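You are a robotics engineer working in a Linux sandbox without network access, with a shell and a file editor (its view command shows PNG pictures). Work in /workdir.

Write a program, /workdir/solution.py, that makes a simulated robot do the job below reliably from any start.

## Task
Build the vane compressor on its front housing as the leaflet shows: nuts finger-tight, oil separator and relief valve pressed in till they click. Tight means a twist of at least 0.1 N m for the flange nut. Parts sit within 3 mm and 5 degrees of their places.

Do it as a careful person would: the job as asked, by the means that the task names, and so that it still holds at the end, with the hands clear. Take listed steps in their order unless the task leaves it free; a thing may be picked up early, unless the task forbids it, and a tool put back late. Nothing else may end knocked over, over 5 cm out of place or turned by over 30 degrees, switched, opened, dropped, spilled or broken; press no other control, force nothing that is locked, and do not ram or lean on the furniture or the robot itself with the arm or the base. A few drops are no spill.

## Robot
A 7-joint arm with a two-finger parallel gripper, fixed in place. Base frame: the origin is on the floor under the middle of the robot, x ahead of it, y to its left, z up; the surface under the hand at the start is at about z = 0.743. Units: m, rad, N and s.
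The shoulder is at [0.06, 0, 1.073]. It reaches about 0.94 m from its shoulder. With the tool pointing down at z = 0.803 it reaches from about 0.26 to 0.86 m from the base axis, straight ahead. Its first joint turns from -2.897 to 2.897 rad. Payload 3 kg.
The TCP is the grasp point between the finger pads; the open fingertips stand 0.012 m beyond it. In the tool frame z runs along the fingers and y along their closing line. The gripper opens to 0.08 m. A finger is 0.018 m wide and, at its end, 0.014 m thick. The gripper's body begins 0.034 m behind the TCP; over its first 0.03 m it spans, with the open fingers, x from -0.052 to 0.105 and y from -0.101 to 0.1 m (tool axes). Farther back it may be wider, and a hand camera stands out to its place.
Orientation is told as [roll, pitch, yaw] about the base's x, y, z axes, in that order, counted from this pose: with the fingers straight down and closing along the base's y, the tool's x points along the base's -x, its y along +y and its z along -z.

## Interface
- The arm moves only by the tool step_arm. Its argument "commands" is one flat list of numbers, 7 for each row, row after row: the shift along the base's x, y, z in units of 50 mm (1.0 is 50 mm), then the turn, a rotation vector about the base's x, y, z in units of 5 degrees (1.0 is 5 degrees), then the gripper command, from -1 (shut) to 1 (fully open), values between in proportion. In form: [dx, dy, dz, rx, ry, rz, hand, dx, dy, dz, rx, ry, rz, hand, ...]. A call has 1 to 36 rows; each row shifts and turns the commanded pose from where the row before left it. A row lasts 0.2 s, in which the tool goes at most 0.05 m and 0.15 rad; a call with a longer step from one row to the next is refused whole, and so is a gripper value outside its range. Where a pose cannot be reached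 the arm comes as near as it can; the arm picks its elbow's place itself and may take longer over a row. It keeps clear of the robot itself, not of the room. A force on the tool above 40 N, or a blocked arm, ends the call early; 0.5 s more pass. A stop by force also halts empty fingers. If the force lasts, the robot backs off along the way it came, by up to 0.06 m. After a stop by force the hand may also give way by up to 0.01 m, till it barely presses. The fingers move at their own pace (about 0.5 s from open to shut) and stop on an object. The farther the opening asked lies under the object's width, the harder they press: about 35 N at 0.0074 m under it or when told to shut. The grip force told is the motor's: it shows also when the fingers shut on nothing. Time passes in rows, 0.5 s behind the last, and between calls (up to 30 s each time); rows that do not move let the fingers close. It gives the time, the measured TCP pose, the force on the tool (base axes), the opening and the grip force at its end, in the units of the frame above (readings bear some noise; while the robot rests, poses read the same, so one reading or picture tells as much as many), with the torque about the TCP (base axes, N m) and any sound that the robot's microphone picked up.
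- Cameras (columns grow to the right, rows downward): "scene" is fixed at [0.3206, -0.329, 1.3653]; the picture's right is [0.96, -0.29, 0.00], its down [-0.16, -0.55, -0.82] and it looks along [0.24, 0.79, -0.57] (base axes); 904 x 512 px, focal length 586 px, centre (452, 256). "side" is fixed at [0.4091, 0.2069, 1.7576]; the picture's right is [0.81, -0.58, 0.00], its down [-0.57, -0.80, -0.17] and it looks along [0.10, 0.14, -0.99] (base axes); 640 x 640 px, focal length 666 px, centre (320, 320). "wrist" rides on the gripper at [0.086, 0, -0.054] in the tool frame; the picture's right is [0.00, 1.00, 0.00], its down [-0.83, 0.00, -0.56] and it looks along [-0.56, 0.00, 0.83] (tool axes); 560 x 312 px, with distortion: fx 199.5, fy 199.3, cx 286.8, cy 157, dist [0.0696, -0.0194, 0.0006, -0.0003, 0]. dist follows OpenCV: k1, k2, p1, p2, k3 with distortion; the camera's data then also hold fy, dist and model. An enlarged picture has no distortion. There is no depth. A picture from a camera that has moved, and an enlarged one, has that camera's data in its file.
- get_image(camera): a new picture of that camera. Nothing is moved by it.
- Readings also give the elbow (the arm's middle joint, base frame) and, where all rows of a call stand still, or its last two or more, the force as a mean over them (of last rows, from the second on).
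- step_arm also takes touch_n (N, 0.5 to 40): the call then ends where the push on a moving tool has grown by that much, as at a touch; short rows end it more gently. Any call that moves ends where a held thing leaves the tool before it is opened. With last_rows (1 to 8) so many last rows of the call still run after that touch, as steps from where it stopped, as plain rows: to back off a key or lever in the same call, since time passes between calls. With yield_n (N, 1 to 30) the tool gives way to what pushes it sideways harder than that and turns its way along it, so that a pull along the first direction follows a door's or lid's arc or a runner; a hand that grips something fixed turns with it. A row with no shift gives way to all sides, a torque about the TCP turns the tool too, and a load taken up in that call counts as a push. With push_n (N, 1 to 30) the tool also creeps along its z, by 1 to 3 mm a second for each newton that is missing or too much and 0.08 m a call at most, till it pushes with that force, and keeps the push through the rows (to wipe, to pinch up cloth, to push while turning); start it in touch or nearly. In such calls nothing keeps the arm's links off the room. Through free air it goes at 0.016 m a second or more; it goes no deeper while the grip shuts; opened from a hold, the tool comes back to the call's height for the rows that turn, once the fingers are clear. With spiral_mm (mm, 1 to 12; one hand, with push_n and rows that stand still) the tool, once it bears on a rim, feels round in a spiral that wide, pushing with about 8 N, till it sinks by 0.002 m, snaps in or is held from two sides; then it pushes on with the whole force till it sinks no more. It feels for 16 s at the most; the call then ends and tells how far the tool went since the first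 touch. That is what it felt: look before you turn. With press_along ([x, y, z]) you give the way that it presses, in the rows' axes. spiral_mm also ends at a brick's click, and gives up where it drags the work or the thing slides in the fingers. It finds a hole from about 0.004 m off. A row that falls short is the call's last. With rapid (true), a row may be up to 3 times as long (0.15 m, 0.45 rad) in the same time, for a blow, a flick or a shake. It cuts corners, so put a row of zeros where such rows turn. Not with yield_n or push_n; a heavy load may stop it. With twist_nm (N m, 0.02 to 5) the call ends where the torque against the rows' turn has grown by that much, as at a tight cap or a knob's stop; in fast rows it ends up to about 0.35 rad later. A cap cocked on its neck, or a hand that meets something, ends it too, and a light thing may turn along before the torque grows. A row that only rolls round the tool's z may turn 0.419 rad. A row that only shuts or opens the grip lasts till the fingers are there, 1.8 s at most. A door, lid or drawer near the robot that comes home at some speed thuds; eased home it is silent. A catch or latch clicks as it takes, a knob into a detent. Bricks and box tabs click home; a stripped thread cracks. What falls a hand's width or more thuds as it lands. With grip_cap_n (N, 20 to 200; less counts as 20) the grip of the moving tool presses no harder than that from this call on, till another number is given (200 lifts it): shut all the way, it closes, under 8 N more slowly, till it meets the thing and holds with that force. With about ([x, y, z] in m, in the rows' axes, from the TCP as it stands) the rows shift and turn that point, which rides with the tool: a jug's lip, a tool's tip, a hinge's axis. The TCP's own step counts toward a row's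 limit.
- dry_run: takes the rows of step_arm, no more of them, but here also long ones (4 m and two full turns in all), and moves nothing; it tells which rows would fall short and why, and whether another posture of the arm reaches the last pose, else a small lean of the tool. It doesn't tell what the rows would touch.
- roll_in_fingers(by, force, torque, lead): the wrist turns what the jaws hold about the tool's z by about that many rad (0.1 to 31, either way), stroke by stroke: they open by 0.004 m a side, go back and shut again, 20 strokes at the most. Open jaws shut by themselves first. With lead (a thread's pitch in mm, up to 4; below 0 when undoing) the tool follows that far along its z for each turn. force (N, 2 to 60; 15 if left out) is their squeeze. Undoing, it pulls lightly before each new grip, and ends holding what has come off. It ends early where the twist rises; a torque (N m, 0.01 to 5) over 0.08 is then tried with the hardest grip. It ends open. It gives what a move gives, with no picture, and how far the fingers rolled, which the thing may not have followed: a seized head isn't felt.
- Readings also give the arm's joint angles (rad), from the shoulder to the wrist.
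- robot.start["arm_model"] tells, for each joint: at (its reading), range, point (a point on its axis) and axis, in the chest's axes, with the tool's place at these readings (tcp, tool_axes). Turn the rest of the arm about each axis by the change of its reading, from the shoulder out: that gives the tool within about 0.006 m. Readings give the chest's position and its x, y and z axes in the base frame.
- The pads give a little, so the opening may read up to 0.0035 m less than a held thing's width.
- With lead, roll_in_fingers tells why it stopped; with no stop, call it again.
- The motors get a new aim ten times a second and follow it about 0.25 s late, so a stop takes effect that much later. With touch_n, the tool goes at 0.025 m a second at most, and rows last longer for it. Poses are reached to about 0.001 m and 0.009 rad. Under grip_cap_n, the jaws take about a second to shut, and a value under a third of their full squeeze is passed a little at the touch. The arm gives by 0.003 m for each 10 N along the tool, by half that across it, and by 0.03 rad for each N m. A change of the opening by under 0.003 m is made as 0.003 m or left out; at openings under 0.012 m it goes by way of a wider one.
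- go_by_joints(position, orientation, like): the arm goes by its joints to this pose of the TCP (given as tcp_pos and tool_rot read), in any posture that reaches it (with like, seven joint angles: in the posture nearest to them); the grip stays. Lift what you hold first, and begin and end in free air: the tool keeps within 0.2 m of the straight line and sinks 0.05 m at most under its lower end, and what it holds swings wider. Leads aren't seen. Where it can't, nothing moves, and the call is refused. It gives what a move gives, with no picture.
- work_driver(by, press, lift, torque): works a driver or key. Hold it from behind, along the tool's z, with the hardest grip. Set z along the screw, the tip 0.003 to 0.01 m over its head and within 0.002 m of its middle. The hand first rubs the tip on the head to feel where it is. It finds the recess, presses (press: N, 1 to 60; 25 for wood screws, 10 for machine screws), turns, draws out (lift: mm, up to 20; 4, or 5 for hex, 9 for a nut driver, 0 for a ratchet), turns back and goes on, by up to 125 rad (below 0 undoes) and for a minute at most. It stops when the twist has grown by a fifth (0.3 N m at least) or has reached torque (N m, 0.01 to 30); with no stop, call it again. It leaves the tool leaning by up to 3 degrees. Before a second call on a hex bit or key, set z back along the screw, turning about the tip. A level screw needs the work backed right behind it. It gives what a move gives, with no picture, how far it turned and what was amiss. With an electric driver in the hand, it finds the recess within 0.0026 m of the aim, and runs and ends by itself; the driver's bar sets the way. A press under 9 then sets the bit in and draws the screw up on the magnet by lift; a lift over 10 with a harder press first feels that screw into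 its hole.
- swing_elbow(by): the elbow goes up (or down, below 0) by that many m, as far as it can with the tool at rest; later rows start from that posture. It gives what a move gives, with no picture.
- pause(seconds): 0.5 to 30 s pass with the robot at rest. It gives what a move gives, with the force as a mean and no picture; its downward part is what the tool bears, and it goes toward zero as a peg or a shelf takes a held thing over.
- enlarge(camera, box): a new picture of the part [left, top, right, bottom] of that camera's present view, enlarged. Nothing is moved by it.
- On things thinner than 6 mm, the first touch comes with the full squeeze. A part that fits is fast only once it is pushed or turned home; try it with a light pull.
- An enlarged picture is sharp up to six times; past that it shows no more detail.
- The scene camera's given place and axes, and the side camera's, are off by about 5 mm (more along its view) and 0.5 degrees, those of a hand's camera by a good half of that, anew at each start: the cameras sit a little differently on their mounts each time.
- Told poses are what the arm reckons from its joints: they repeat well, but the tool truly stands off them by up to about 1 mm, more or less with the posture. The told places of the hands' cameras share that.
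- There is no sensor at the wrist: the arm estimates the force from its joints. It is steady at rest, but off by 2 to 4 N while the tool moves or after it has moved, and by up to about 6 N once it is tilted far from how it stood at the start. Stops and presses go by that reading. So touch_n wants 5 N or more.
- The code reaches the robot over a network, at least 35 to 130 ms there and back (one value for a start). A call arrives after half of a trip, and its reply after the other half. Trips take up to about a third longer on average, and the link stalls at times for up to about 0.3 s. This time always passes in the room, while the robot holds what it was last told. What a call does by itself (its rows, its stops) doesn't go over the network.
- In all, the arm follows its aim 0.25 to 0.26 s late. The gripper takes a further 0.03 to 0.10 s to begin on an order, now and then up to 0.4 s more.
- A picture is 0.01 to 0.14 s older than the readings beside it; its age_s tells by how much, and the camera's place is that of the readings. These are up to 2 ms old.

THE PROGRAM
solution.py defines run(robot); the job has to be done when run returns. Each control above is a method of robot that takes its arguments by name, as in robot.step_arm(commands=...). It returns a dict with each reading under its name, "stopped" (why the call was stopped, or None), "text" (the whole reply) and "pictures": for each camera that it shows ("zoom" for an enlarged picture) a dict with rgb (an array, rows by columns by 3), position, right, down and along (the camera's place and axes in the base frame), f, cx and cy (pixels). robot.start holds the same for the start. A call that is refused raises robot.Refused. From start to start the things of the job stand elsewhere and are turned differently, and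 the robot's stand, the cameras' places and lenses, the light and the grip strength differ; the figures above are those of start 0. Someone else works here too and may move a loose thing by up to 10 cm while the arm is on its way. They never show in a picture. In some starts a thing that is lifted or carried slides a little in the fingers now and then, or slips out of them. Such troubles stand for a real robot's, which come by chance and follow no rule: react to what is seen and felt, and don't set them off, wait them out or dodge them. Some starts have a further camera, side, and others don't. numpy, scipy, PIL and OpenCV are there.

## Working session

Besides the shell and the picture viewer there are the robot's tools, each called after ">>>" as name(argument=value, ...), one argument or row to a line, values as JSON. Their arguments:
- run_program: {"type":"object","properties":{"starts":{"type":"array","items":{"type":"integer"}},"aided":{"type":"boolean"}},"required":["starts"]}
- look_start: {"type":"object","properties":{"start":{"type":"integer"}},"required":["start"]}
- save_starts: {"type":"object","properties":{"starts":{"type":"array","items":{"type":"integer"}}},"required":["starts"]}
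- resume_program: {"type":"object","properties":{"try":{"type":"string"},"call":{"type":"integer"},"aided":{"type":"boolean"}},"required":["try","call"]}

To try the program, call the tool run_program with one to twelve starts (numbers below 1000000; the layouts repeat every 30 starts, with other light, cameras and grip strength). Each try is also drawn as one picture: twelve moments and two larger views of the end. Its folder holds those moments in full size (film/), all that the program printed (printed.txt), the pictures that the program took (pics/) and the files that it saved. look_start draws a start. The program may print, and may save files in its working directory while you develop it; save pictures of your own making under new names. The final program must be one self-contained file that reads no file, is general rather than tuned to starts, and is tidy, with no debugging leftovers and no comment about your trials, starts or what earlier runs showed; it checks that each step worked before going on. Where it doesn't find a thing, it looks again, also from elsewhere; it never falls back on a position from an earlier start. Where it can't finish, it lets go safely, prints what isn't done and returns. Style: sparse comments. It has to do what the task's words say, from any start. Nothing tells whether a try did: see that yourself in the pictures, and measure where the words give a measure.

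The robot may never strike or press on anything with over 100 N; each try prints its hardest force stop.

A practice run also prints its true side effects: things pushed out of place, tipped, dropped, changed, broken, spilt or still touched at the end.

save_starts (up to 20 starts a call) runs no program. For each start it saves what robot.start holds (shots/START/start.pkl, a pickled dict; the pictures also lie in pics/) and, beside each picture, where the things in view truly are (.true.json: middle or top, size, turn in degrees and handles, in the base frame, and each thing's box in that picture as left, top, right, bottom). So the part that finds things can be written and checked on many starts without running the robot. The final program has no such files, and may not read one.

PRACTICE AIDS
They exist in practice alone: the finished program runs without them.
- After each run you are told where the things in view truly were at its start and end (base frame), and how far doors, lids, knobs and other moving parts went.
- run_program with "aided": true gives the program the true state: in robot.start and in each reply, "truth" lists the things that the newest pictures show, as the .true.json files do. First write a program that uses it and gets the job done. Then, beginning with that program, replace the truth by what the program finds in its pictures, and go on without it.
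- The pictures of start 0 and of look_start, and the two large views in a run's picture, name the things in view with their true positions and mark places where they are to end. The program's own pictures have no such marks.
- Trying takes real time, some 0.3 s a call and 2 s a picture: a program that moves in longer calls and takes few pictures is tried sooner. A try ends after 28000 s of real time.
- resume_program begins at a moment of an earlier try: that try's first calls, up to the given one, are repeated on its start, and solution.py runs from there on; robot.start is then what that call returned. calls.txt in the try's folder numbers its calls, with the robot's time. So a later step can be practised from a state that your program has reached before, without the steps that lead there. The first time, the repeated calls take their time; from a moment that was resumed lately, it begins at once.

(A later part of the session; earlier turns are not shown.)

```bash
cd /workdir && ls && ls dev && wc -l src/*.py solution.py && cat dev/build.sh && cat dev/b.sh && cat /tmp/ov.py | head -50
```

```text
__pycache__
dev
pics
runs
shots
solution.py
src
start0
b.sh
brief.py
build.sh
debug.py
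drop.py
ed.py
g1.py
g2.py
g3.py
g4.py
g5.py
geo.py
lib.py
log.sh
mont.py
plot.py
resume.py
setdown.py
show.sh
survey_data.py
t1.py
t10.py
t11.py
t12.py
t13.py
t14.py
t15.py
t16.py
t17.py
t18.py
t19.py
t2.py
t20.py
t21.py
t22.py
t23.py
t24.py
t25.py
t26.py
t27.py
t28.py
t29.py
t3.py
t30.py
t31.py
t32.py
t33.py
t34.py
t35.py
t36.py
t4.py
t5.py
t6.py
t7.py
t8.py
t9.py
x0.py
x1.py
x2.py
    90 src/a_core.py
   267 src/b_parts.py
   336 src/c_vision.py
   263 src/d_arm.py
   128 src/e_bench.py
   337 src/f_survey.py
   229 src/g_plan.py
   488 src/h_job.py
  2197 solution.py
  4335 total
#!/bin/bash
# build.sh [final | extra overlay files]
cd /workdir
if [ "$1" = final ]; then cat src/*.py | grep -v '#DBG$' > solution.py; else cat src/*.py dev/debug.py "$@" > solution.py; fi
python3 -m py_compile solution.py && wc -l solution.py
#!/bin/bash
# b.sh RUN [width]: only the steps where something happened
cd /workdir; python3 dev/brief.py $1 9000 | sed 's/cf0\.[0-3][^ ]* //g; s/ v[0-9]\{3\} cf/ cf/g' | python3 -c "
import sys,re
for l in sys.stdin:
    l=l.rstrip()
    if not l or not (l.startswith('##') or re.search(r'!|\*|felt|ODD|STOP|dry|g0\.[0-3]|hand0\.[0-3]',l)): continue
    l=re.sub(r'cf\S+ (cf\S+)',r'\1',l)
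    l=re.sub(r'((?:![A-Z ,:]+ ))\1+',r'\1(repeated) ',l)
    l=l.replace('{ODD test drop} !DROPPED FOR THE TEST','DROP').replace('OUT OF THE FINGERS','').replace('{heard snap}','snap').replace('{heard thud}','thud')
    print(l[:${2:-700}])"

import base64 as _b64, zlib as _z
_ck = _pickle.loads(_z.decompress(_b64.b64decode('eJydm3l4Tefev7NWEZwHNVTVUE9RQ808jqEkUcNmoTXUUXNzNIghUWKMMUSUiFkjpBqCOiGGyFFTqCrS0qq2SosaOg90Oj1PR+8mz9Os+3e9v+s9Tq/zR2/7uz9d3Wfvtda9Pt/OLrKqx68hd/6asbJucrG4kdExIyasHLyybt3kUsPHx8bEyZGxEycE//D2nwX/Fzh8uuwPn30d/2gg/Ga9m0NX/iU3kJffOX2L93JaIGLe6r7da/ZcGnVn7vbLK96YXfCGj8/XDoSdbT+sylNzawWOtN/kdf/bRvfOXNjpM7/HFKtbJhB2Jq7WveKDxcHgW7du/VG+RCBiwfXPfjn9TcSduRDz1//yN+HfFvxNVNRz3ULigv8aoWOiIoePiYr785jfbNOr+4C4rsHoSt1K/PJdXiAs88OP4qM2XQxELGzVf+ATU3uaY7798r+7mzfMjwiEJRyInF9/ZNfAkUrfjAvsebFywTEv/+G7X9M6iEDexnr7hm+MHlhwzLf0lUDE/B9+fm1i3ZJ3fcxF4sZHTrUHHH6j0eelTt3YFgh/r/0vPUN71g/kZXfssuqvD30ZiJiT+tZzX8YkFBzwnZcfamPe8POJQFhWj+x/tej5WeDI6K8P1Vh99qGCA979lvtMiYzdgbz1w6d7LZ8paQ7405K3D/jD6L031939AU+KjIn68xM+OGryqr+dCX5yN08/ndJzTtdA3rk5Qzq98cmx4Lei68vd23/w+J1/QPjtl3tP3lDwhqfObQmEjcx69sbVX3ICR5pPaNg17MXZd+byNs3r//YS1wnGPNX151Nv7DDfiqLTb38rvphff/iouzlgJ3jAIyvZY735W63WA595O3B4/ZgP3AaNSgXy3i9TtunuihmBiLk/f5xU4p2DBcd6++VmLT8seMPgSfmBvPmtQpZWTj4eONLxt3l/P9ns24Jjfb/Yuz+mPdEvkLd6bMOXXrw6suBYf//q9J1jnTYmvdx/f6ynWn0Q+uqw6cHIv0Zd+vbS7Q/k0oSWx/YHv2nztid+k3zPm+abG3z5+40/FbzhxLXXAnk7li14x+2fGzjSrVOXm9V/NJ/rKyc+3J/b8NtA2Hsx/8guuvFxc6yfZN451nyvXdbdHmuyGB81JjpquJwUOWZS1H/yDZ59s1zK0Lie/+c3eFx083s+zYn8P7/BSR0+HBd1dcl/fuALCr7BpWKjx8gJUeMix0fGxY7/T4484Vi7/R8MbvV/HvmzWQ9/dyB7039y5Cv3LtnzXxx58MOWw6aOiY55Jmp84al5hHju5erfBP8Btb7bVP9Il+CpOWp61g8NegW/LCtKvvvA6FPmy3L75aQZBW/YmTQgeGqudn3w20ePBk/NCdcPVjhjPvPTMd1/m9Dl9qk5sUFORqCX+RFWXHz7y/LR+koTut31l6VEVMwzctyYyLjCU8fp4m+1HvhpfjD8kcmHT/0lPRDWqv6XJZ6v3yAQkTgqbuV9j35qjvrOyyvtG/4ZyBt1ZVHIHzuGBSIGhOUn1Wzxa8FXPHpG3t92lnkpkNe7wgMn+w5qaz7vW/r2ue7y37r/WPruP+8JY2Lj4qKekeNj/d+Ur3o0+Obhe+cEwq/sUofjLx8N/jhfynmwwv6iwc971Y3fF32ZXXDkt1+eMS6i4A21o7xA3vb7tz/7zAs3gp/3+ArHeu0ruMSFvR07JGtXreBV5/T5pg/0jhPmx/nd4OA3JeeLlfuHLLjrz7t0TFTUM2Oi5N+jIsf/v1fxz5pGF1zFV4wKnq/fOV9p72sdLgcPPe3gvNbqaOFVfOUXFwrecC1nUyDs6KwW6ev6tw0e+vKZ1aunnSs49F23fpG//VQ6eF4ZW3rExY01zFdF5gS/KiM+GdX9mV53fQ583B7rhZjjw0t88XEg/JvBwzPqH6oQyGtY4pXD5ULHByJmrVpXPLm6KjjWgpcr2jd8HsiT+z5p1mxttUDEk4nNmnSrVHCseY9cH1Rh1oAzgbBaIcUbdQyZ9uc/+vYX5JMiZdJfvesvSMnhYyJjRkTJmIl/3nSEf13bTT/+TaXA4cvjrm86Gbs8kBdR9PqRtVsbB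c8jiUk5HXY1KbjMFLy8zL7h/uBczZ//1XbNjUBEn7NjGqTN/bDgI+70WqKsU+X1QNgjjyec+Cm0EQ77s5mTn4i868MWd87ZcsKYqKjCU/fhm398/2S9r/sFwpeOfuv7IS07BMLGlpweyD/+7+D1scehcRU+XFvweRe8vN6+4ZlAXsceWev2Fwt+NwY0ORA19q1KBQc+5sdd9+bfCF6SOte7HtGkXXv7g/zp9oFfz3vD0Xd74CMH2g/5i44rTj3wyrbA4esblpWYUOFyIGzwqTr1Sn5/NXijlDBqRpPvehd8yAUvX7Jv2BkI6/Jmg1abx7UIRJQ5X67j+/sKvp95Q2sue2xHbsNAWMQvP44ds3+IPdbf7nw3pjo/Nf7vj/VG2vcrFvd8OhB+dmffx6IOBH/n7XIeG/5dw6HBY824f3fcP9sUfK4FL3e0b/h7IOyxi5NX7dgUG/xcd1ePaNfx64JjbTrsq99vfVU2+Lk+XXPnE3/pw+9xfu3yF/77Y/3KXZz44+JygcNX635z7NE9ewJ5f29X9tLJmtGBiJnf79mx5umC31J4wcsv2zdUCB5ry1lHN154J3Ak4t1f3lY9BxV8B/p/tvzNcfdeCOQNDM9e+8CCfvhcP9707aGf7vpY/26/r+frtb+W+k2t4Akg462+z+/UgbD7Dk4ae2tX+WB2md6vPXKhVsGx2pfNG2Qgr36Xp5re/PWF4K3GRy8vrzGuc8GxNhx8cVz28T8Ch/IabZ0wrHiE/Uc7d35oixqdGnnXx2rv58LiVHjIxvvnB+8eKl4YO/nzIYHDN/46OerfM98NREwr0Soxv9RjBcewKOO7zOHt29uXSwXvRu684bfAkZG/fLDkt7MHzPn5zqfYIJC3eHTxlH+9Hwj+O2W9MHBcq1bBS0bzz07NufDof32s4V+1K3K+yuTg31x5I7Fijc2zg5e3bVv+khYRG7ww13n6uvywtrm8BV+u9dc1BW+oenpTIG/b0GNjX/49JHDksQUPfTmob4i5vI0bklSle07w8nbuVJ+m11Pt5e3xO/eeH+16f8DdXCPcuJVRyUXjIv8+Jmrlnf9jbqticuiwMRODV2p7je5RzPWm/3HrVo+P79jmn6iJ4h6gJCpioAA/c70uvmSLmig4LImKaJL/cLzJvmSLmig4LImKaJKLut4kX7JFTRQclkRFNMl/cb04X7JFTRQclkRFNMnlXG+8L9miJgoOS6IimuQprjfQl2xREwWHJVERTfIs1+vvS7aoiYLDkqiIJnm+6/XzJVvURMFhSVREk/xP1+vuS7aoiYLDkqiIJvmQ63XzJVvURMFhSVREk/yq63X1JVvURMFhSVREk/yJ67X3JVvURMFhSVREk/yO403zJVvURMFhSVREk/yb443zJVvURMFhSVREk3yP68X6ki1qouCwJCqiSS7pemN9yRY1UXBYEhXRJJd1vTG+ZIuaKDgsiYpoku93vVG+ZIuaKDgsiYpokie73pO+ZIuaKDgsiYpokme6Xm9fskVNFByWREU0yfNcr5cv2aImCg5LoiKa5EWu94Qv2aImCg5LoiKa5D2u18mXbFETBYclURFN8gHX6+hLtqiJgsOSqIgm+ajrPeZLtqiJgsOSqIgmOZ/nunye6/J5rsvnuS6f57p8nus+dr02vmSLmig4LImKaJId1xvpS7aoiYLDkqiIJrm46w33JVvURMFhSVREk1zG9aJ8yRY1UXBYEhXRJE/nFXY6r7DTeYWdzivsdF5hp/MKO9f1PF+yRU0UHJZERTTJOa4X7ku2qImCw5KoiCZ5n+u18yVb1ETBYUlURJN8xPUe9SVb1ETBYUlURJN8gr+UE/ylnOAv5QR/KSf4SznBX8qbrtfKl2xREwWHJVERTfJ7rtfSl2xREwWHJVERTfI111O+ZIuaKDgsiYpokq+6XkNfskVNFByWREU0yR+5Xm1fskVNFByWREU0ye+73kO+ZIuaKDgsiYpoki+7XnVfskVNFByWREUs/G5U5nejMr8blfndqMzvRmV+Nyr7ki+6XiVfskVNFByWREU0yR+4XllfskVNFByWREU0yd85uMJa1ETBYUlURJOsHZxFLWqi4LAkKqJJvuV4Yb5ki5ooOCyJimiSx7heLV+yRU0UHJZERTTJE1yvhi/ZoiYKDkuiIprkqfwNTuVvcCp/g1P5G5zK3+BU/ga3ul5FX7JFTRQclkRFNMk7Xa+CL9miJgoOS6IimuS9rlfel2xREwWHJVERTfJZ1xO+ZIuaKDgsiYpoki+43l98yRY1UXBYEhXR3m84XsCXbFETBYclURHt/YYDT7GoiYLDkqiIJvm443XwJVvURMFhSVREk3zTwZ2MRU0UHJZERTTJPzm4k7GoiYLDkqiIJvl3B3cyFjVRcFgSF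dEkF3G9Fr5ki5ooOCyJimiSG7peA1+yRU0UHJZERTTJyvUe8SVb1ETBYUlURJPcxvXq+pItaqLgsCQqokke5XrVfMkWNVFwWBIV0SQ/63pVfckWNVFwWBIVsfD5s/8eaQrvkabwHmkK75Gm8B5pCu+RMngnk8E7mQzeyWTwTiaDdzIZvJPZ4nplfMkWNVFwWBIV0SRnu14pX7JFTRQclkRFNMm5vKbk8pqSy2tKLq8pubym5PKactD1SvqSLWqi4LAkKmLhk+0SvmSLmig4LImKaJJfd71QX7JFTRQclkRFNMlnXK+oL9miJgoOS6IiFhpQEV+yRU0UHJZERbR3Mo4X4Uu2qImCw5KoiCY5j/fPebx/zuP9cx7vn/N4/5zH++fXHDzfsKiJgsOSqIgm+YbjNfclW9REwWFJVEST/C/Ha+pLtqiJgsOSqIgm+VfHa+JLtqiJgsOSqIgm2XW9Rr5ki5ooOCyJimiSS/ApRAk+hSjBpxAl+BSiBJ9ClOBTiPqu97Av2aImCg5LoiKa5GauV9OXbFETBYclURFNcmtaW2taW2taW2taW2taW2taW4TrSV+yRU0UHJZERTTJ0bS2aFpbNK0tmtYWTWuLprXFut59vmSLmig4LImKaJIn0dom0dom0dom0dom0dom0dpmuF45X7JFTRQclkRFNMmbXa+4L9miJgoOS6IimuTtvA5u53VwO6+D23kd3M7r4HZeB/fwOriH18E9vA7u4XVwD6+De3gd3O969/iSLWqi4LAkKqJJfsX1XF+yRU0UHJZERTTJJ10vxJdsURMFhyVREU3yW6536/fCZIuaKDgsiYpoks+53u++ZIuaKDgsiYpokn9wvPq+T8OiJgoOS6IimuRfHK+eL9miJgoOS6IiFnZtdXzJFjVRcFgSFdEkh/KZeSifmYfymXkon5mH8pl5KJ+Zl+YzxtJ8xliazxhL8xljaT5jLM1njE3og03og03og03og03og03ogy1dr4ov2aImCg5LoiKa5DDXe8CXbFETBYclURFNcic+je/Ep/Gd+DS+E5/Gd+LT+E58Gh/jeqV9yRY1UXBYEhXRJE+kD06kD06kD06kD06kD06kD8bzGWM8nzHG8xljPJ8xxvMZYzyfMWbxLJrFs2gWz6JZPItm8SyaxbPobtf7w3eus6iJgsOSqIiFPaz/LLqPZ9F9PIvu41l0H8+i+3gWPeJ6v/qSLWqi4LAkKqJ9Lup6P/uSLWqi4LAkKqJJPu162pdsURMFhyVREU3yu673ky/ZoiYKDkuiIprkU673nS/ZoiYKDkuiIhY+57/pS7aoiYLDkqiIhc83vvQlW9REwWFJVEST/LbrfeFLtqiJgsOSqIiF90jXfckWNVFwWBIVsfAe6Rrvka7xHuka75Gu8R7pGu+RrvmS5zu4K7CoiYLDkqiIJnmxg7sCi5ooOCyJimiSVzq4K7CoiYLDkqiIJnmtA4e1qImCw5KoiCZ5g4Pm0aImCg5LoiLa5tFB+29REwWHJVERTfIOx3vQl2xREwWHJVER7Zayg7svi5ooOCyJimi3lB3cfVnURMFhSVREk3zMwd2XRU0UHJZERTTJbzje/b5ki5ooOCyJimjPdQ6eb1jURMFhSVREk3zeQSttURMFhyVREe0GjoPnGxY1UXBYEhXRJH/qoE+xqImCw5KoiCb5Gwd9ikVNFByWREUsNE3//bNFTRQclkRFLDRN//2zRU0UHJZERSw0Tf/9s8P7Z4f3zw7vnx3ePzu8fy7OPqU4+5Ti7FOKs08pzj6lOPuUMnyOVIbPkcrwOVIZPkcqw+dIZfgcqaLrFfMlW9REwWFJVESTXJV9SlX2KVXZp1Rln1KVfUpV9ik1+YSqJp9Q1eQTqpp8QlWTT6hq8gnVI67n+JItaqLgsCQqokluyudITfkcqSmfIzXlc6SmfI7UlM+RWtGtWtGtWtGtWtGtWtGtWtGtghr+my/ZoiYKDkuiIhYavd+tOtGtOtGtOtGtOtGtOtGtutOtutOtutOtutOtutOtutOt+tCt+tCt+tCt+tCt+tCt+tCtBtCtBtCtBtCtBtCtBtCtBtCtIl3vR1+yRU0UHJZERTTJI1zvB1+yRU0UHJZERSx8JuP3wRj6YAx9MIY+GEMfjKEPTnS9b33JFjVRcFgSFdEkT3e9G75ki5ooOCyJimiS57re175ki5ooOBxMjqrr/wPF1032c673lS/boiYKDkuiIprkpbTYpbTYpbTYpbTYpbTYpbTY513vc1+yRU0UHJZERTTJL7jep75ki5ooOCyJimiSN7nex75ki5ooOCyJimiSt9Hpt9Hpt9Hpt9Hpt9Hpt9Hpd7veVV+yRU0UHJZERSx8YnfFl2xREwWHJVERC5/YXfYlW9REwWFJVESTf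ML1LvmSLWqi4LAkKqJJftP1PvQlW9REwWFJVESTnOigl7aoiYLDkqiIJjmZTp9Mp0+m0yfT6ZPp9Ml0+uUONuwsaqLgsCQqokleQ6dfQ6dfQ6dfQ6dfQ6dfQ6d/0cGGnUVNFByWREW0e3AOeg+Lmig4LImKaPfg6PTZdPpsOn02nT6bTp9Np891sFlgURMFhyVREU3yATr9ATr9ATr9ATr9ATr9ATr9UQebBRY1UXBYEhXRJOfT6fPp9Pl0+nw6fT6dPp9Of4ZOf4ZOf4ZOf4ZOf4ZOf4ZO/76DHUmLmig4LImKaJIv0ekv0ekv0ekv0ekv0ekv0ek/drAjaVETBYclURFN8lcOnN6iJgoOS6IimuTvHTi9RU0UHJZERTTJPzvYDbGoiYLDkqiIJjmETh9Cpw+h04fQ6UPo9CF0+mLcDSnG3ZBi3A0pxt2QYtwNKcbdkFJ0+lJ0+lJ0+lJ0+lJ0+lJ0+gp0+gp0+gp0+gp0+gp0+gp0+ipsNauw1azCVrMKW80qbDWrsNWsQaevQaevQaevQaevQaevQaev63q/+JItaqLgsCQqokluTKdvTKdvTKdvTKdvTKdvTKf/q+v925dsURMFhyVREU1yO9f7ly/ZoiYKDkuiIprkjnT6jnT6jnT6jnT6jnT6jnT6bq73vS/ZoiYKDkuiIprkXnT6XnT6XnT6XnT6XnT6XnT6p9jxPsWO9yl2vE+x432KHe9T7HiH0umH0umH0umH0umH0umH0umH0+mH0+mH0+mHFzq9HxXRJI9lLz2WvfRY9tJj2UuPZS89lr30BBr9BBr9BBr9BBr9BBr9BBr9NNf7zJdsURMFhyVREU3yHBr9HBr9HBr9HBr9HBr9HBr9Ahr9Ahr9Ahr9Ahr9Ahr9Ahr9EnbpS9ilL2GXvoRd+hJ26UvYpa+m0a+m0a+m0a+m0a+m0a+m0a9zvY98yRY1UXBYEhXRJG+k0W+k0W+k0W+k0W+k0W+k0f/D9S76ki1qouCwJCqiSd7leh/4ki1qouCwJCqiSX7Z9S74ki1qouCwJCqiSc5zvfd9yRY1UXBYEhXRJL/meud8yRY1UXBYEhWxcG/oXV+yRU0UHJZERbTPXGn0c2n0c2n0c2n0c2n0c2n0C2n0C2n0C2n0C2n0C2n0C2n0y9ilL2OXvoxd+jJ26cvYpS9jl55Ko0+l0afS6FNp9Kk0+lQa/Xp26evZpa9nl76eXfp6dunr2aVvotFvotFvotFvotFvotFvotFvc7x7fckWNVFwWBIV0STnsEvPYZeewy49h116Drv0HHbp+2n0+2n0+2n0+2n0+2n0+2n0rzjo0i1qouCwJCqifeJKoz9Boz9Boz9Boz9Boz9Bo3/TwX/tYVETBYclURFN8ns0+vdo9O/R6N+j0b9Ho3+PRn+RRn+RRn+RRn+RRn+RRn+RRn/dQZduURMFhyVREU3yFw6M3qImCg5LoiKa5G8d7Clb1ETBYUlURJP8bwdGb1ETBYclURFN8h8OjN6iJgoOS6IimuSi7NKLsksvyi69KLv0ouzSi7JLFzR6QaMXNHpBoxc0ekGjL8cuvRy79HLs0suxSy/HLr0cu/QHaPQP0OgfoNE/QKN/gEb/AI1e0ugljV7S6CWNXtLoJY2+Drv0OuzS67BLr8MuvQ679Drs0hvR6BvR6BvR6BvR6BvR6BvR6BW7dMUuXbFLV+zSFbt0xS79URr9ozT6R2n0j9LoH6XRP0qjf8z1vvElW9REwWFJVEST3JVNelc26V3ZpHdlk96VTXpXNuk9afQ9afQ9afQ9afQ9afQ9afT92KT3Y5Pej016Pzbp/dik92OTPphGP5hGP5hGP5hGP5hGP5hG/4zrfeJLtqiJgsOSqIgmeTSNfjSNfjSNfjSNfjSNfjSNfjyNfjyNfjyNfjyNfjyNfjyNfiqb9Kls0qeySZ/KJn0qm/SpbNJn0ehn0ehn0ehn0ehn0ehn0ejns0mfzyZ9Ppv0+WzS57NJn88mfTGNfjGNfjGNfjGNfjGNfjGNfiWNfiWNfiWNfiWNfiWNfiWNfq3rnfclW9REwWFJVESTvIFGv4FGv4FGv4FGv4FGv4FG/5LrvedLtqiJgsOSqIgmeQeNfgeNfgeNfgeNfgeNfgeN/p+ud9aXbFETBYclURFN8iHXO+NLtqiJgsOSqIgm+ZjrveVLtqiJgsOSqIgm+XXXO+1LtqiJgsOSqIgmOYFGn0CjT6DRJ9DoE2j0CTT6BWzSF7BJX8AmfQGb9AVs0hewSV9Co19Co19Co19Co19Co19Co19No19No19No19No19No19No09nk57OJj2dTXo6m/R0NunpbNIzafSZNPpMGn0mjT6TRp9Jo89ik57FJj2LTXoWm/QsNulZbNJ30eh30eh30eh30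eh30eh30ehfdrAdb1ETBYclURFN8mEHTbpFTRQclkRFNMnHafTHafTHafTHafTHafTHafSnHTTpFjVRcFgSFdEkv0Ojf4dG/w6N/h0a/Ts0+ndo9B842I63qImCw5KoiCb5Ko3+Ko3+Ko3+Ko3+Ko3+Ko3+cwdGb1ETBYclURFN8k0HTbpFTRQclkRFNMk/OTB6i5ooOCyJimiSf3OwHW9REwWHJVERTfI9NPp7aPT30OjvodHfQ6O/h0ZfkkZfkkZfkkZfkkZfkkZfkkZflk16WTbpZdmkl2WTXpZNelk26ZVo9JVo9JVo9JVo9JVo9JVo9A+ySX+QTfqDbNIfZJP+IJv0B9mkP0yjf5hG/zCN/mEa/cM0+odp9A1o9A1o9A1o9A1o9A1o9A1o9M3ZpDdnk96cTXpzNunN2aQ3Z5Pehkbfhkbfhkbfhkbfhkbfhkbfnk16ezbp7dmkt2eT3p5Nens26QEafYBGH6DRB2j0ARp9gEb/OHfjH+du/OPcjX+cu/GPczf+ce7G92WT3pdNel826X3ZpPdlk96XTfogGv0gGv0gGv0gGv0gGv0gGv0wNunD2KQPY5M+jE36MDbpw9ikR9Poo2n00TT6aBp9NI0+mkY/jrvx47gbP4678eO4Gz+Ou/HjuBs/mUY/mUY/mUY/mUY/mUY/mUY/k0Y/k0Y/k0Y/k0Y/k0Y/k0afyCY9kU16Ipv0RDbpiWzSE9mkJ9Pok2n0yTT6ZBp9Mo0+mUa/3PXe8SVb1ETBYUlURJO8hka/hka/hka/hka/hka/hkb/Io3+RRr9izT6F2n0L9LoX6TRb3G9N33JFjVRcFgSFdEkZ9Pos2n02TT6bBp9No0+m0a/x/Xe8CVb1ETBYUlURJN8wPVe9yVb1ETBYUlURJN81PVO+pItaqLgsCQqoknOd73jvmSLmig4LImKaJJn0+hn0+hn0+hn0+hn0+hn0+iT2KQnsUlPYpOexCY9iU16Epv0FBp9Co0+hUafQqNPodGn0OhXsUlfxSZ9FZv0VWzSV7FJX8UmfS2Nfi2Nfi2Nfi2Nfi2Nfi2NfgONfgONfgONfgONfgONfgONfiub9K1s0reySd/KJn0rm/StbNJ30uh30uh30uh30uh30uh30uj3sknfW9ikF/yXqXvZpe9ll76XXfpedumH6PSH6PSH6PSH6PSH6PSH6PTHHGzHW9REwWFJVEST/IaDLt2iJgoOS6IimuSzdPqzdPqzdPqzdPqzdPqzdPoLDrp0i5ooOCyJimiSr9Dpr9Dpr9Dpr9Dpr9Dpr9DpP3WwHW9REwWHJVERTfI3DpzeoiYKDkuiIprkHx04vUVNFByWREU0yb866NItaqLgsCQqokl26fQund6l07t0epdO79Lpi3M7vji344tzO744t+OLczu+OLfjy9Dpy9Dpy9Dpy9Dpy9Dpy9DpK9LpK9LpK9LpK9LpK9LpK9Lpq7FLr8YuvRq79Grs0quxS6/GLr0Wnb4Wnb4Wnb4Wnb4Wnb4Wnf4RdumPsEt/hF36I+zSH2GX/gi79KZ0+qZ0+qZ0+qZ0+qZ0+qZ0+lZ0+lZ0+lZ0+lZ0+lZ0+lZ0+nB26eHs0sPZpYezSw9nlx7OLr0znb4znb4znb4znb4znb4znb4Hu/Qe7NJ7sEvvwS69B7v0HuzS+9Dp+9Dp+9Dp+9Dp+9Dp+9DpB3A7fgC34wdwO34At+MHcDt+ALfjI9mlR7JLj2SXHskuPZJdeiS79JF0+pF0+pF0+pF0+pF0+pF0+lh26bHs0mPZpceyS49llx7LLn0inX4inX4inX4inX4inX4inX66673tS7aoiYLDkqiIJnkunX4unX4unX4unX4unX4unX4hnX4hnX4hnX4hnX4hnX4hnX6Z653yJVvURMFhSVREk5xKp0+l06fS6VPp9Kl0+lQ6/Quul+9LtqiJgsOSqIgmeROdfhOdfhOdfhOdfhOdfhOdfhudfhudfhudfhudfhudfhudPsf1jvmSLWqi4LAkKqJJ3u96r/qSLWqi4LAkKqJJPuJ6r/iSLWqi4LAkKqJJPuF6R3zJFjVRcFgSFdE+c+V2/Exux8/kdvxMbsfP5Hb8TG7HJ9LpE+n0iXT6RDp9Ip0+kU6fTKdPptMn0+mT6fTJdPpkOv0Kdukr2KWvYJe+gl36CnbpK9ilp9Hp07gdn0ajT6PRp9Ho02j0GezSM9ilZ7BLz2CXnsEuPYNd+hYa/RYa/RYa/RYa/RYa/RYafTaNPptGn02jz6bRZ9Pos2n0uezSc9ml57JLz2WXnssuPZdd+kEa/UEa/UEa/UEa/UEa/UEa/asOunSLmig4LImKaJ+50ujzafT5NPp8Gn0+jT6fRn/GwXa8RU0UHJZERTTJ7zvo0i1qouCwJCqiSb5Mo79Mo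79Mo79Mo79Mo79Mo//EQZduURMFhyVREU3y1w6M3qImCg5LoiKa5O8dbMdb1ETBYUlURJP8swOjt6iJgsOSqIgmOYRGH0KjD6HRh9DoQ2j0ITT6UHbpoezSQ9mlh7JLD2WXHsouvTSNvjSNvjSNvjSNvjSNvjSNvgK34ytwO74Ct+MrcDu+ArfjK3A7vgqNvgqNvgqNvgqNvgqNvgqNvgaNvgaNvgaNvgaNvgaNvgaNvh679Hrs0uuxS6/HLr0eu/R67NKb0Oib0Oib0Oib0Oib0Oib0OhbsktvyS69Jbv0luzSW7JLb8kuvR2Nvh2Nvh2Nvh2Nvh2Nvh2NviONviONviONviONviONviONvhu79G7s0ruxS+/GLr0bu/Ru7NJ70+h70+h70+h70+h70+h70+j7s0vvzy69P7v0/uzS+7NL788ufSiNfiiNfiiNfiiNfiiNfiiNfji344dzO344t+OHczt+OLfjh3M7fiy79LHs0seySx/LLn0su/Sx7NLjaPRxNPo4Gn0cjT6ORh9Ho49nlx7PLj2eXXo8u/R4dunx7NITaPQJNPoEGn0CjT6BRp9Ao1/geid8yRY1UXBYEhXRJC+h0S+h0S+h0S+h0S+h0S+h0a+m0a+m0a+m0a+m0a+m0a+m0ae73lFfskVNFByWREU0yZk0+kwafSaNPpNGn0mjz6TR/8P1DvuSLWqi4LAkKqJJ3uV6eb5ki5ooOCyJimiSX3a9g75ki5ooOCyJimiSD7vefl+yRU0UHJZERTTJx11vny/ZoiYKDkuiIprkGWzSZ7BJn8EmfQab9Bls0mewSZ9Ho59Ho59Ho59Ho59Ho59Ho1/E7fhF3I5fxO34RdyOX8Tt+EXcjl9Go19Go19Go19Go19Go19Go0+l0afS6FNp9Kk0+lQafSqNfj2b9PVs0tezSV/PJn09m/T1bNI30+g30+g30+g30+g30+g30+i3s0nfziZ9O5v07WzSt7NJ384mPYdGn0Ojz6HR59Doc2j0OTT6/TT6/TT6/TT6/TT6/TT6/TT6Vxw06RY1UXBYEhXRJJ+k0Z+k0Z+k0Z+k0Z+k0Z+k0b/loEm3qImCw5KoiCb5HI3+HI3+HI3+HI3+HI3+HI3+ooPteIuaKDgsiYpokq87aNItaqLgsCQqokn+0oHRW9REwWFJVEST/J2DJt2iJgoOS6IimmTtwOgtaqLgsCQqokn+w8F2vEVNFByWREU0yUVp9EVp9EVp9EVp9EVp9EVp9IJGL2j0gkYvaPSCRi9o9OXZpJdnk16eTXp5Nunl2aSXZ5NemUZfmUZfmUZfmUZfmUZfmUYvuR0vuR0vuR0vuR0vuR0vuR1fh0Zfh0Zfh0Zfh0Zfh0Zfh0bfiEbfiEbfiEbfiEbfiEbfiEbfgk16CzbpLdikt2CT3oJNegs26W1p9G1p9G1p9G1p9G1p9G1p9B3YpHdgk96BTXoHNukd2KR3YJPelUbflUbflUbflUbflUbflUbfk0bfk0bfk0bfk0bfk0bfk0bfj016Pzbp/dik92OT3o9Nej826UNo9ENo9ENo9ENo9ENo9ENo9FFs0qPYpEexSY9ikx7FJj2KTfpoGv1oGv1oGv1oGv1oGv1oGv1413vNl2xREwWHJVERTfJUGv1UGv1UGv1UGv1UGv1UGv1sGv1sGv1sGv1sGv1sGv1sGn0Sm/QkNulJbNKT2KQnsUlPYpOeQqNPodGn0OhTaPQpNPoUGv1K1zvkS7aoiYLDkqiIJnktjX4tjX4tjX4tjX4tjX4tjX4DjX4DjX4DjX4DjX4DjX4DjX6r673sS7aoiYLDkqiIJnmn6+31JVvURMFhSVREk/xP18v1JVvURMFhSVREk3zI9fb4ki1qouCwJCqiST7mert9yRY1UXBYEhXRPnGl0cfT6ONp9PE0+ngafTyNPoFGn0CjT6DRJ9DoE2j0CTT659ikP8cm/Tk26c+xSX+OTfpzbNKX0uiX0uiX0uiX0uiX0uiX0uif527889yNf5678c9zN/557sY/z934dBp9Oo0+nUafTqNPp9Gn0+gzafSZNPpMGn0mjT6TRp9Jo89ik57FJj2LTXoWm/QsNulZbNJ30+h30+h30+h30+h30+h30+j3sUnfxyZ9H5v0fWzS97FJ38cm/TCN/jCN/jCN/jCN/jCN/jCN/jiN/jiN/jiN/jiN/jiN/jiN/rSDJt2iJgoOS6IimuR3afTv0ujfpdG/S6N/l0b/Lo3+QwdNukVNFByWREU0yddo9Ndo9Ndo9Ndo9Ndo9Ndo9J872I23qImCw5KoiCb5poMm3aImCg5LoiKa5J8cGL1FTRQclkRFNMm/O2jSLWqi4LAkKqJJLkKjL0KjL0KjL0KjL0KjL0KjL8nd+JLcjS/J3fiS3I0vy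d34ktyNL0ujL0ujL0ujL0ujL0ujL0ujr0Sjr0Sjr0Sjr0Sjr0Sjr0Sjr84mvTqb9Ops0quzSa/OJr06m/TaNPraNPraNPraNPraNPraNPqG3I1vyN34htyNb8jd+IbcjW/I3fjmNPrmNPrmNPrmNPrmNPrmhUZf8F+mtqHTt6HTt6HTt6HTt6HTt6HTt2eX3p5dent26e3Zpbdnl96eXXoXOn0XOn0XOn0XOn0XOn0XOv0T7NKfYJf+BLv0J9ilP8Eu/Ql26X3p9H3p9H3p9H3p9H3p9H3p9IO4HT+I2/GDuB0/iNvxg7gdP4jb8cPYpQ9jlz6MXfowdunD2KUPY5c+ik4/ik4/ik4/ik4/ik4/ik7/LLv0Z9mlP8su/Vl26c+yS3+WXfoUOv0UOv0UOv0UOv0UOv0UOv1M1zvgS7aoiYLDkqiIJjmRTp9Ip0+k0yfS6RPp9Il0+mQ6fTKdPplOn0ynT6bTJ9PpV7jeP33JFjVRcFgSFdEkp9Hp0+j0aXT6NDp9Gp0+jU7/ouvl+JItaqLgsCQqokneQqffQqffQqffQqffQqffQqfPdr2dvmSLmig4LImKaJJzXS/bl2xREwWHJVERTfJB19vuS7aoiYLDkqiIJvlV18vyJVvURMFhSVREkzyNTj+NTj+NTj+NTj+NTj+NTj+H2/FzuB0/h9vxc7gdP4fb8XO4HZ9Ep0+i0yfR6ZPo9El0+iQ6fQqdPoVOn0KnT6HTp9DpU+j0q9ilr2KXvopd+ip26avYpa9il76OTr+OTr+OTr+OTr+OTr+OTr/RwXa8RU0UHJZERbTPXOn0W+n0W+n0W+n0W+n0W+n0O+n0O+n0O+n0O+n0O+n0O+n0e9ml72WXvpdd+l526XvZpe9ll55Hp8+j0+fR6fPo9Hl0+jw6/WsOunSLmig4LImKaJJP0elP0elP0elP0elP0elP0enP0unP0unP0unP0unP0unP0ukvOOjSLWqi4LAkKqJJvkKnv0Knv0Knv0Knv0Knv0Kn/8xBl25REwWHJVERTfINB05vURMFhyVREU3yjw624y1qouCwJCqiSf7VQZduURMFhyVREU2yS6d36fQund6l07t0epdOX4Jdegl26SXYpZdgl16CXXoJdun30unvpdPfS6e/l05/L53+Xjp9RW7HV+R2fEVux1fkdnxFbsdX5HZ8NRp9NRp9NRp9NRp9NRp9NRp9LRp9LRp9LRp9LRp9LRp9LRp9fXbp9dml12eXXp9den126fXZpTej0Tej0Tej0Tej0Tej0Tej0bdml96aXXprdumt2aW3Zpfeml16OI0+nEYfTqMPp9GH0+jDafSdafSdafSdafSdafSdafSdafQ92KX3YJfeg116D3bpPdil92CX/iSN/kka/ZM0+idp9E/S6J+k0Q9klz6QXfpAdukD2aUPZJc+kF16JI0+kkYfSaOPpNFH0ugjafQjuR0/ktvxI7kdP5Lb8SO5HT+S2/Gx7NJj2aXHskuPZZceyy49ll36JBr9JBr9JBr9JBr9JBr9JBr9DHbpM9ilz2CXPoNd+gx26TPYpc+j0c+j0c+j0c+j0c+j0c+j0S90vV2+ZIuaKDgsiYpokpfR6JfR6JfR6JfR6JfR6JfR6FNp9Kk0+lQafSqNPpVGn0qjX+9623zJFjVRcFgSFdEkb6bRb6bRb6bRb6bRb6bRb6bRb3O9rb5ki5ooOCyJimiSc1zvJV+yRU0UHJZERTTJ+11vsy/ZoiYKDkuiIprkV1wv05dsURMFhyVREe0TVxr9FBr9FBr9FBr9FBr9FBr9LHbps9ilz2KXPotd+ix26bPYpc+n0c+n0c+n0c+n0c+n0c+n0S/mdvxibscv5nb8Ym7HL+Z2/GJux6+g0a+g0a+g0a+g0a+g0a+g0afR6NNo9Gk0+jQafRqNPo1Gn8EuPYNdega79Ax26Rns0jPYpb9Eo3+JRv8Sjf4lGv1LNPqXaPQ7HGzHW9REwWFJVET7xJVGn0ujz6XR59Loc2n0uTT6gzT6gzT6gzT6gzT6gzT6gzT6Vx106RY1UXBYEhXRJL9Oo3+dRv86jf51Gv3rNPrXafRvO+jSLWqi4LAkKqJJPk+jP0+jP0+jP0+jP0+jP0+jv0yjv0yjv0yjv0yjv0yjv0yj/8RBl25REwWHJVERTfLXDozeoiYKDkuiIprkHxx06RY1UXBYEhXRJP/iwOgtaqLgsCQqokkO4XZ8CLfjQ7gdH8Lt+BBux4dwOz6UTXoom/RQNumhbNJD2aSHskkvTaMvTaMvTaMvTaMvTaMvTaO/j036fWzS72OTfh+b9PvYpN/HJr0qjb4qjb4qjb4qjb4qjb4qjb4mt+Nrcju+Jrfja3I7via342tyO74ejb4ejb4ejb4ejb4ejb4ej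b4Jjb4Jjb4Jjb4Jjb4Jjb4Jjb4lm/SWbNJbsklvySa9JZv0lmzSw2j0YTT6MBp9GI0+jEYfRqPvxCa9E5v0TmzSO7FJ78QmvROb9G40+m40+m40+m40+m40+m40+t40+t40+t40+t40+t40+t40+v5s0vuzSe/PJr0/m/T+bNL7s0l/mkb/NI3+aRr90zT6p2n0T9PoR7BJH8EmfQSb9BFs0kewSR/BJj2GRh9Do4+h0cfQ6GNo9DE0+jjX2+FLtqiJgsOSqIgmOZ5Nejyb9Hg26fFs0uPZpMezSU+g0SfQ6BNo9Ak0+gQafQKN/jnX+4cv2aImCg5LoiKa5KU0+qU0+qU0+qU0+qU0+qU0+tWut8WXbFETBYclURFNcjqNPp1Gn06jT6fRp9Po02n0mTT6TBp9Jo0+k0afSaPPpNFnud4GX7JFTRQclkRFNMm7XS/Dl2xREwWHJVERTfI+11vvS7aoiYLDkqiIJvmw673gS7aoiYLDkqiIJnkyt+Mnczt+MrfjJ3M7fjK34ydzO34Gm/QZbNJnsEmfwSZ9Bpv0GWzS59Ho59Ho59Ho59Ho59Ho59HoF7FJX8QmfRGb9EVs0hexSV/EJn05jX45jX45jX45jX45jX45jX4Nt+PXcDt+Dbfj13A7fg2349dwO349jX49jX49jX49jX49jX49jX4zjX4zjX4zjX4zjX4zjX4zjX47m/TtbNK3s0nfziZ9O5v07WzS99Do99Do99Do99Do99Do99DoDzjYjreoiYLDkqiIJvkojf4ojf4ojf4ojf4ojf4ojf4kjf4kjf4kjf4kjf4kjf4kjf4tB026RU0UHJZERTTJ52j052j052j052j052j052j0lxw06RY1UXBYEhXRJH/swOgtaqLgsCQqokn+0oHRW9REwWFJVEST/J2DJt2iJgoOS6IimmTtwOgtaqLgsCQqokm+5aBJt6iJgsOSqIgmuRiNvhiNvhiNvhiNvhiNvhiNvhR340txN74Ud+NLcTe+FHfjS3E3vjyb9PJs0suzSS/PJr08m/TybNIr0+gr0+gr0+gr0+gr0+gr0+gfYpP+EJv0h9ikP8Qm/SE26Q+xSa9Lo69Lo69Lo69Lo69Lo69Lo2/M3fjG3I1vzN34xtyNb8zd+MbcjW9Bo29Bo29Bo29Bo29Bo29Bo29Lo29Lo29Lo29Lo29Lo29Lo+/AJr0Dm/QObNI7sEnvwCa9A5t0j0bv0eg9Gr1Ho/do9B6Nvheb9F5s0nuxSe/FJr0Xm/RebNL70ej70ej70ej70ej70ej70eiH0OiH0OiH0OiH0OiH0OiH0Oij2KRHsUmPYpMexSY9ik16FJv0MTT6MTT6MTT6MTT6MTT6MTT6CWzSJ7BJn8AmfQKb9Als0iewSZ9Go59Go59Go59Go59Go59Go5/tept8yRY1UXBYEhXRJCe53kZfskVNFByWREU0ySk0+hQafQqNPoVGn0KjT6HRr3K9F33JFjVRcFgSFdEkr6PRr6PRr6PRr6PRr6PRr6PRb3C9dF+yRU0UHJZERTTJW11vnS/ZoiYKDkuiIprkna6X5ku2qImCw5KoiCZ5r+ul+pItaqLgsLT/Zar9A8XXTXae6z3vy7aoiYLDkqiIweSo5KJjYyfGxK0M/nnwf4Hwm7cuxu985XwgfPJ7nzdbNiIkcPj+sq+3398kNBBR7EzTI+Oi3rwdETg8+VyZbqE/V7r9hgsR74VODBwedHLavdV/eTZwpHi1L3Jvla54Zy68wrAXxo8sXTMQPuj12U7H0KG33/DbKxNuXg4cqXjf2Hpbi4XdmQsxf/0vfxP+bcHfBI+1yIjI6JiVd3J/tK9+f+zrx499/URwLCbn4z7FvopKvicyeqz99zn8dsU9tRueyg2E3zi34qOm0aGFuRHzVt34fdGX2QXHaV8Ot2/4c+5I+/EVjvXaF/H/Oc7D39q8RSe+WLl/yIK7+PcJjR0XFRMdM2JlIKJtwR8mF3kmNiZqZbfQiY3+B29dX4Q=')))
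STEPS = STEPS[:8]
_build = Builder.build
def _resume(b):
    shapes = {s.name: s for s in globals().values() if isinstance(s, Shape)}
    for n, p, loose, sb in _ck['things']:
        t = Thing(shapes[n], np.array(p), loose); t.setbacks = sb; b.bench.things.append(t)
        if t.shape is HOUSING: b.survey.housing = t
        if t.shape is TRAY: b.survey.tray = t
        if t.shape is LEAFLET: b.survey.leaflet = t
    b.bench.table, b.bench.clutter = _ck['table'], np.array(_ck['clutter'], float).reshape(-1, 3)
    c = b.arm.camera = Camera.__new__(Camera); c.mount, c.gain = np.array(_ck['mount']), np.array(_ck['gain'])
    b.arm.aim, b.arm.opening, b.done = np.array(_ck['aim']), _ck['opening'], _ck['done']
    note('resumed', (b.arm.pose - b.arm.aim)[:3, 3])
    b.survey.take_stock = lambda: None
    _build(b)
Builder.build = _resume
```

>>> resume_program(
  try="032_start36",
  call=315,
)

```text
start 36: the program ran to its end; ended at 701 s after 88 calls; force stops 0; side effects: none; picture: runs/033_start36/film.png
truly, at the start (base frame, m): needle bearing middle [0.505, 0.083, 0.742], turned -80.0 degrees; needle bearing middle [0.781, -0.015, 0.742], turned -75.0 degrees; oval cylinder middle [0.511, 0.186, 0.754], turned -13.0 degrees; slotted rotor middle [0.403, -0.055, 0.786], turned 126.0 degrees; vane middle [0.526, -0.154, 0.759], turned -19.0 degrees; vane middle [0.517, -0.178, 0.759], turned -19.0 degrees; vane middle [0.509, -0.203, 0.759], turned -19.0 degrees; vane middle [0.5, -0.227, 0.759], turned -19.0 degrees; vane middle [0.492, -0.252, 0.759], turned -19.0 degrees; valve sleeve middle [0.705, -0.269, 0.754], turned 148.0 degrees; valve sleeve middle [0.617, -0.105, 0.754], turned 134.0 degrees; end plate middle [0.684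, 0.106, 0.747], turned -103.0 degrees; flange nut middle [0.494, -0.033, 0.743], turned -86.0 degrees; flange nut middle [0.592, 0.08, 0.743], turned 28.0 degrees; flange nut middle [0.56, 0.005, 0.743], turned -82.0 degrees; flange nut middle [0.564, -0.106, 0.743], turned -134.0 degrees
truly, at the end (base frame, m): needle bearing middle [0.505, 0.083, 0.742], turned -80.0 degrees; needle bearing middle [0.658, -0.034, 0.788], turned -50.0 degrees; oval cylinder middle [0.658, -0.034, 0.816], turned -103.0 degrees; slotted rotor middle [0.658, -0.034, 0.81], turned 45.0 degrees; vane middle [0.644, -0.023, 0.816], turned 117.0 degrees; vane middle [0.644, -0.044, 0.816], turned -171.0 degrees; vane middle [0.664, -0.017, 0.816], turned 46.0 degrees; vane middle [0.664, -0.051, 0.816], turned 81.0 degrees; vane middle [0.676, -0.034, 0.816], turned -26.0 degrees; valve sleeve middle [0.705, -0.269, 0.754], turned 148.0 degrees; valve sleeve middle [0.617, -0.105, 0.754], turned 134.0 degrees; end plate middle [0.684, 0.106, 0.747], turned -103.0 degrees; flange nut middle [0.494, -0.033, 0.743], turned -86.0 degrees; flange nut middle [0.592, 0.08, 0.743], turned 28.0 degrees; flange nut middle [0.56, 0.005, 0.743], turned -82.0 degrees; flange nut middle [0.564, -0.106, 0.743], turned -134.0 degrees
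```

```bash
cd /workdir && dev/b.sh 033 600; tail -5 runs/033_start36/printed.txt | cut -c1-300
```

```text
## 033_start36
7 vane @479s#1: plan14.1*Spot chk0.64 v001 {ODD unwinding [0.34, -0.801, -0.744, 2.566, -0.534, 1.269, 0.396]} in-4.8/-8.0 {off course [ 0.02 -1.54 -5.41] [ 0. 0. -0.]} cf0.64(-241.2,-261.3,-60.0)t90.0 plan4.01*Seat/lean45 chk0.75 v006 in7.5/7.0 plan0.71 chk0.68 v008 in15.6/15.0 pr0.8 g0.7/0.0 idx144 {ODD unwinding [1.122, 1.616, -1.852, 1.958, 1.51, 1.843, 2.07]} !THE COMPRESSOR IS BUILT. {END 616s} {ODD peak MB 196 cpu 8}
```

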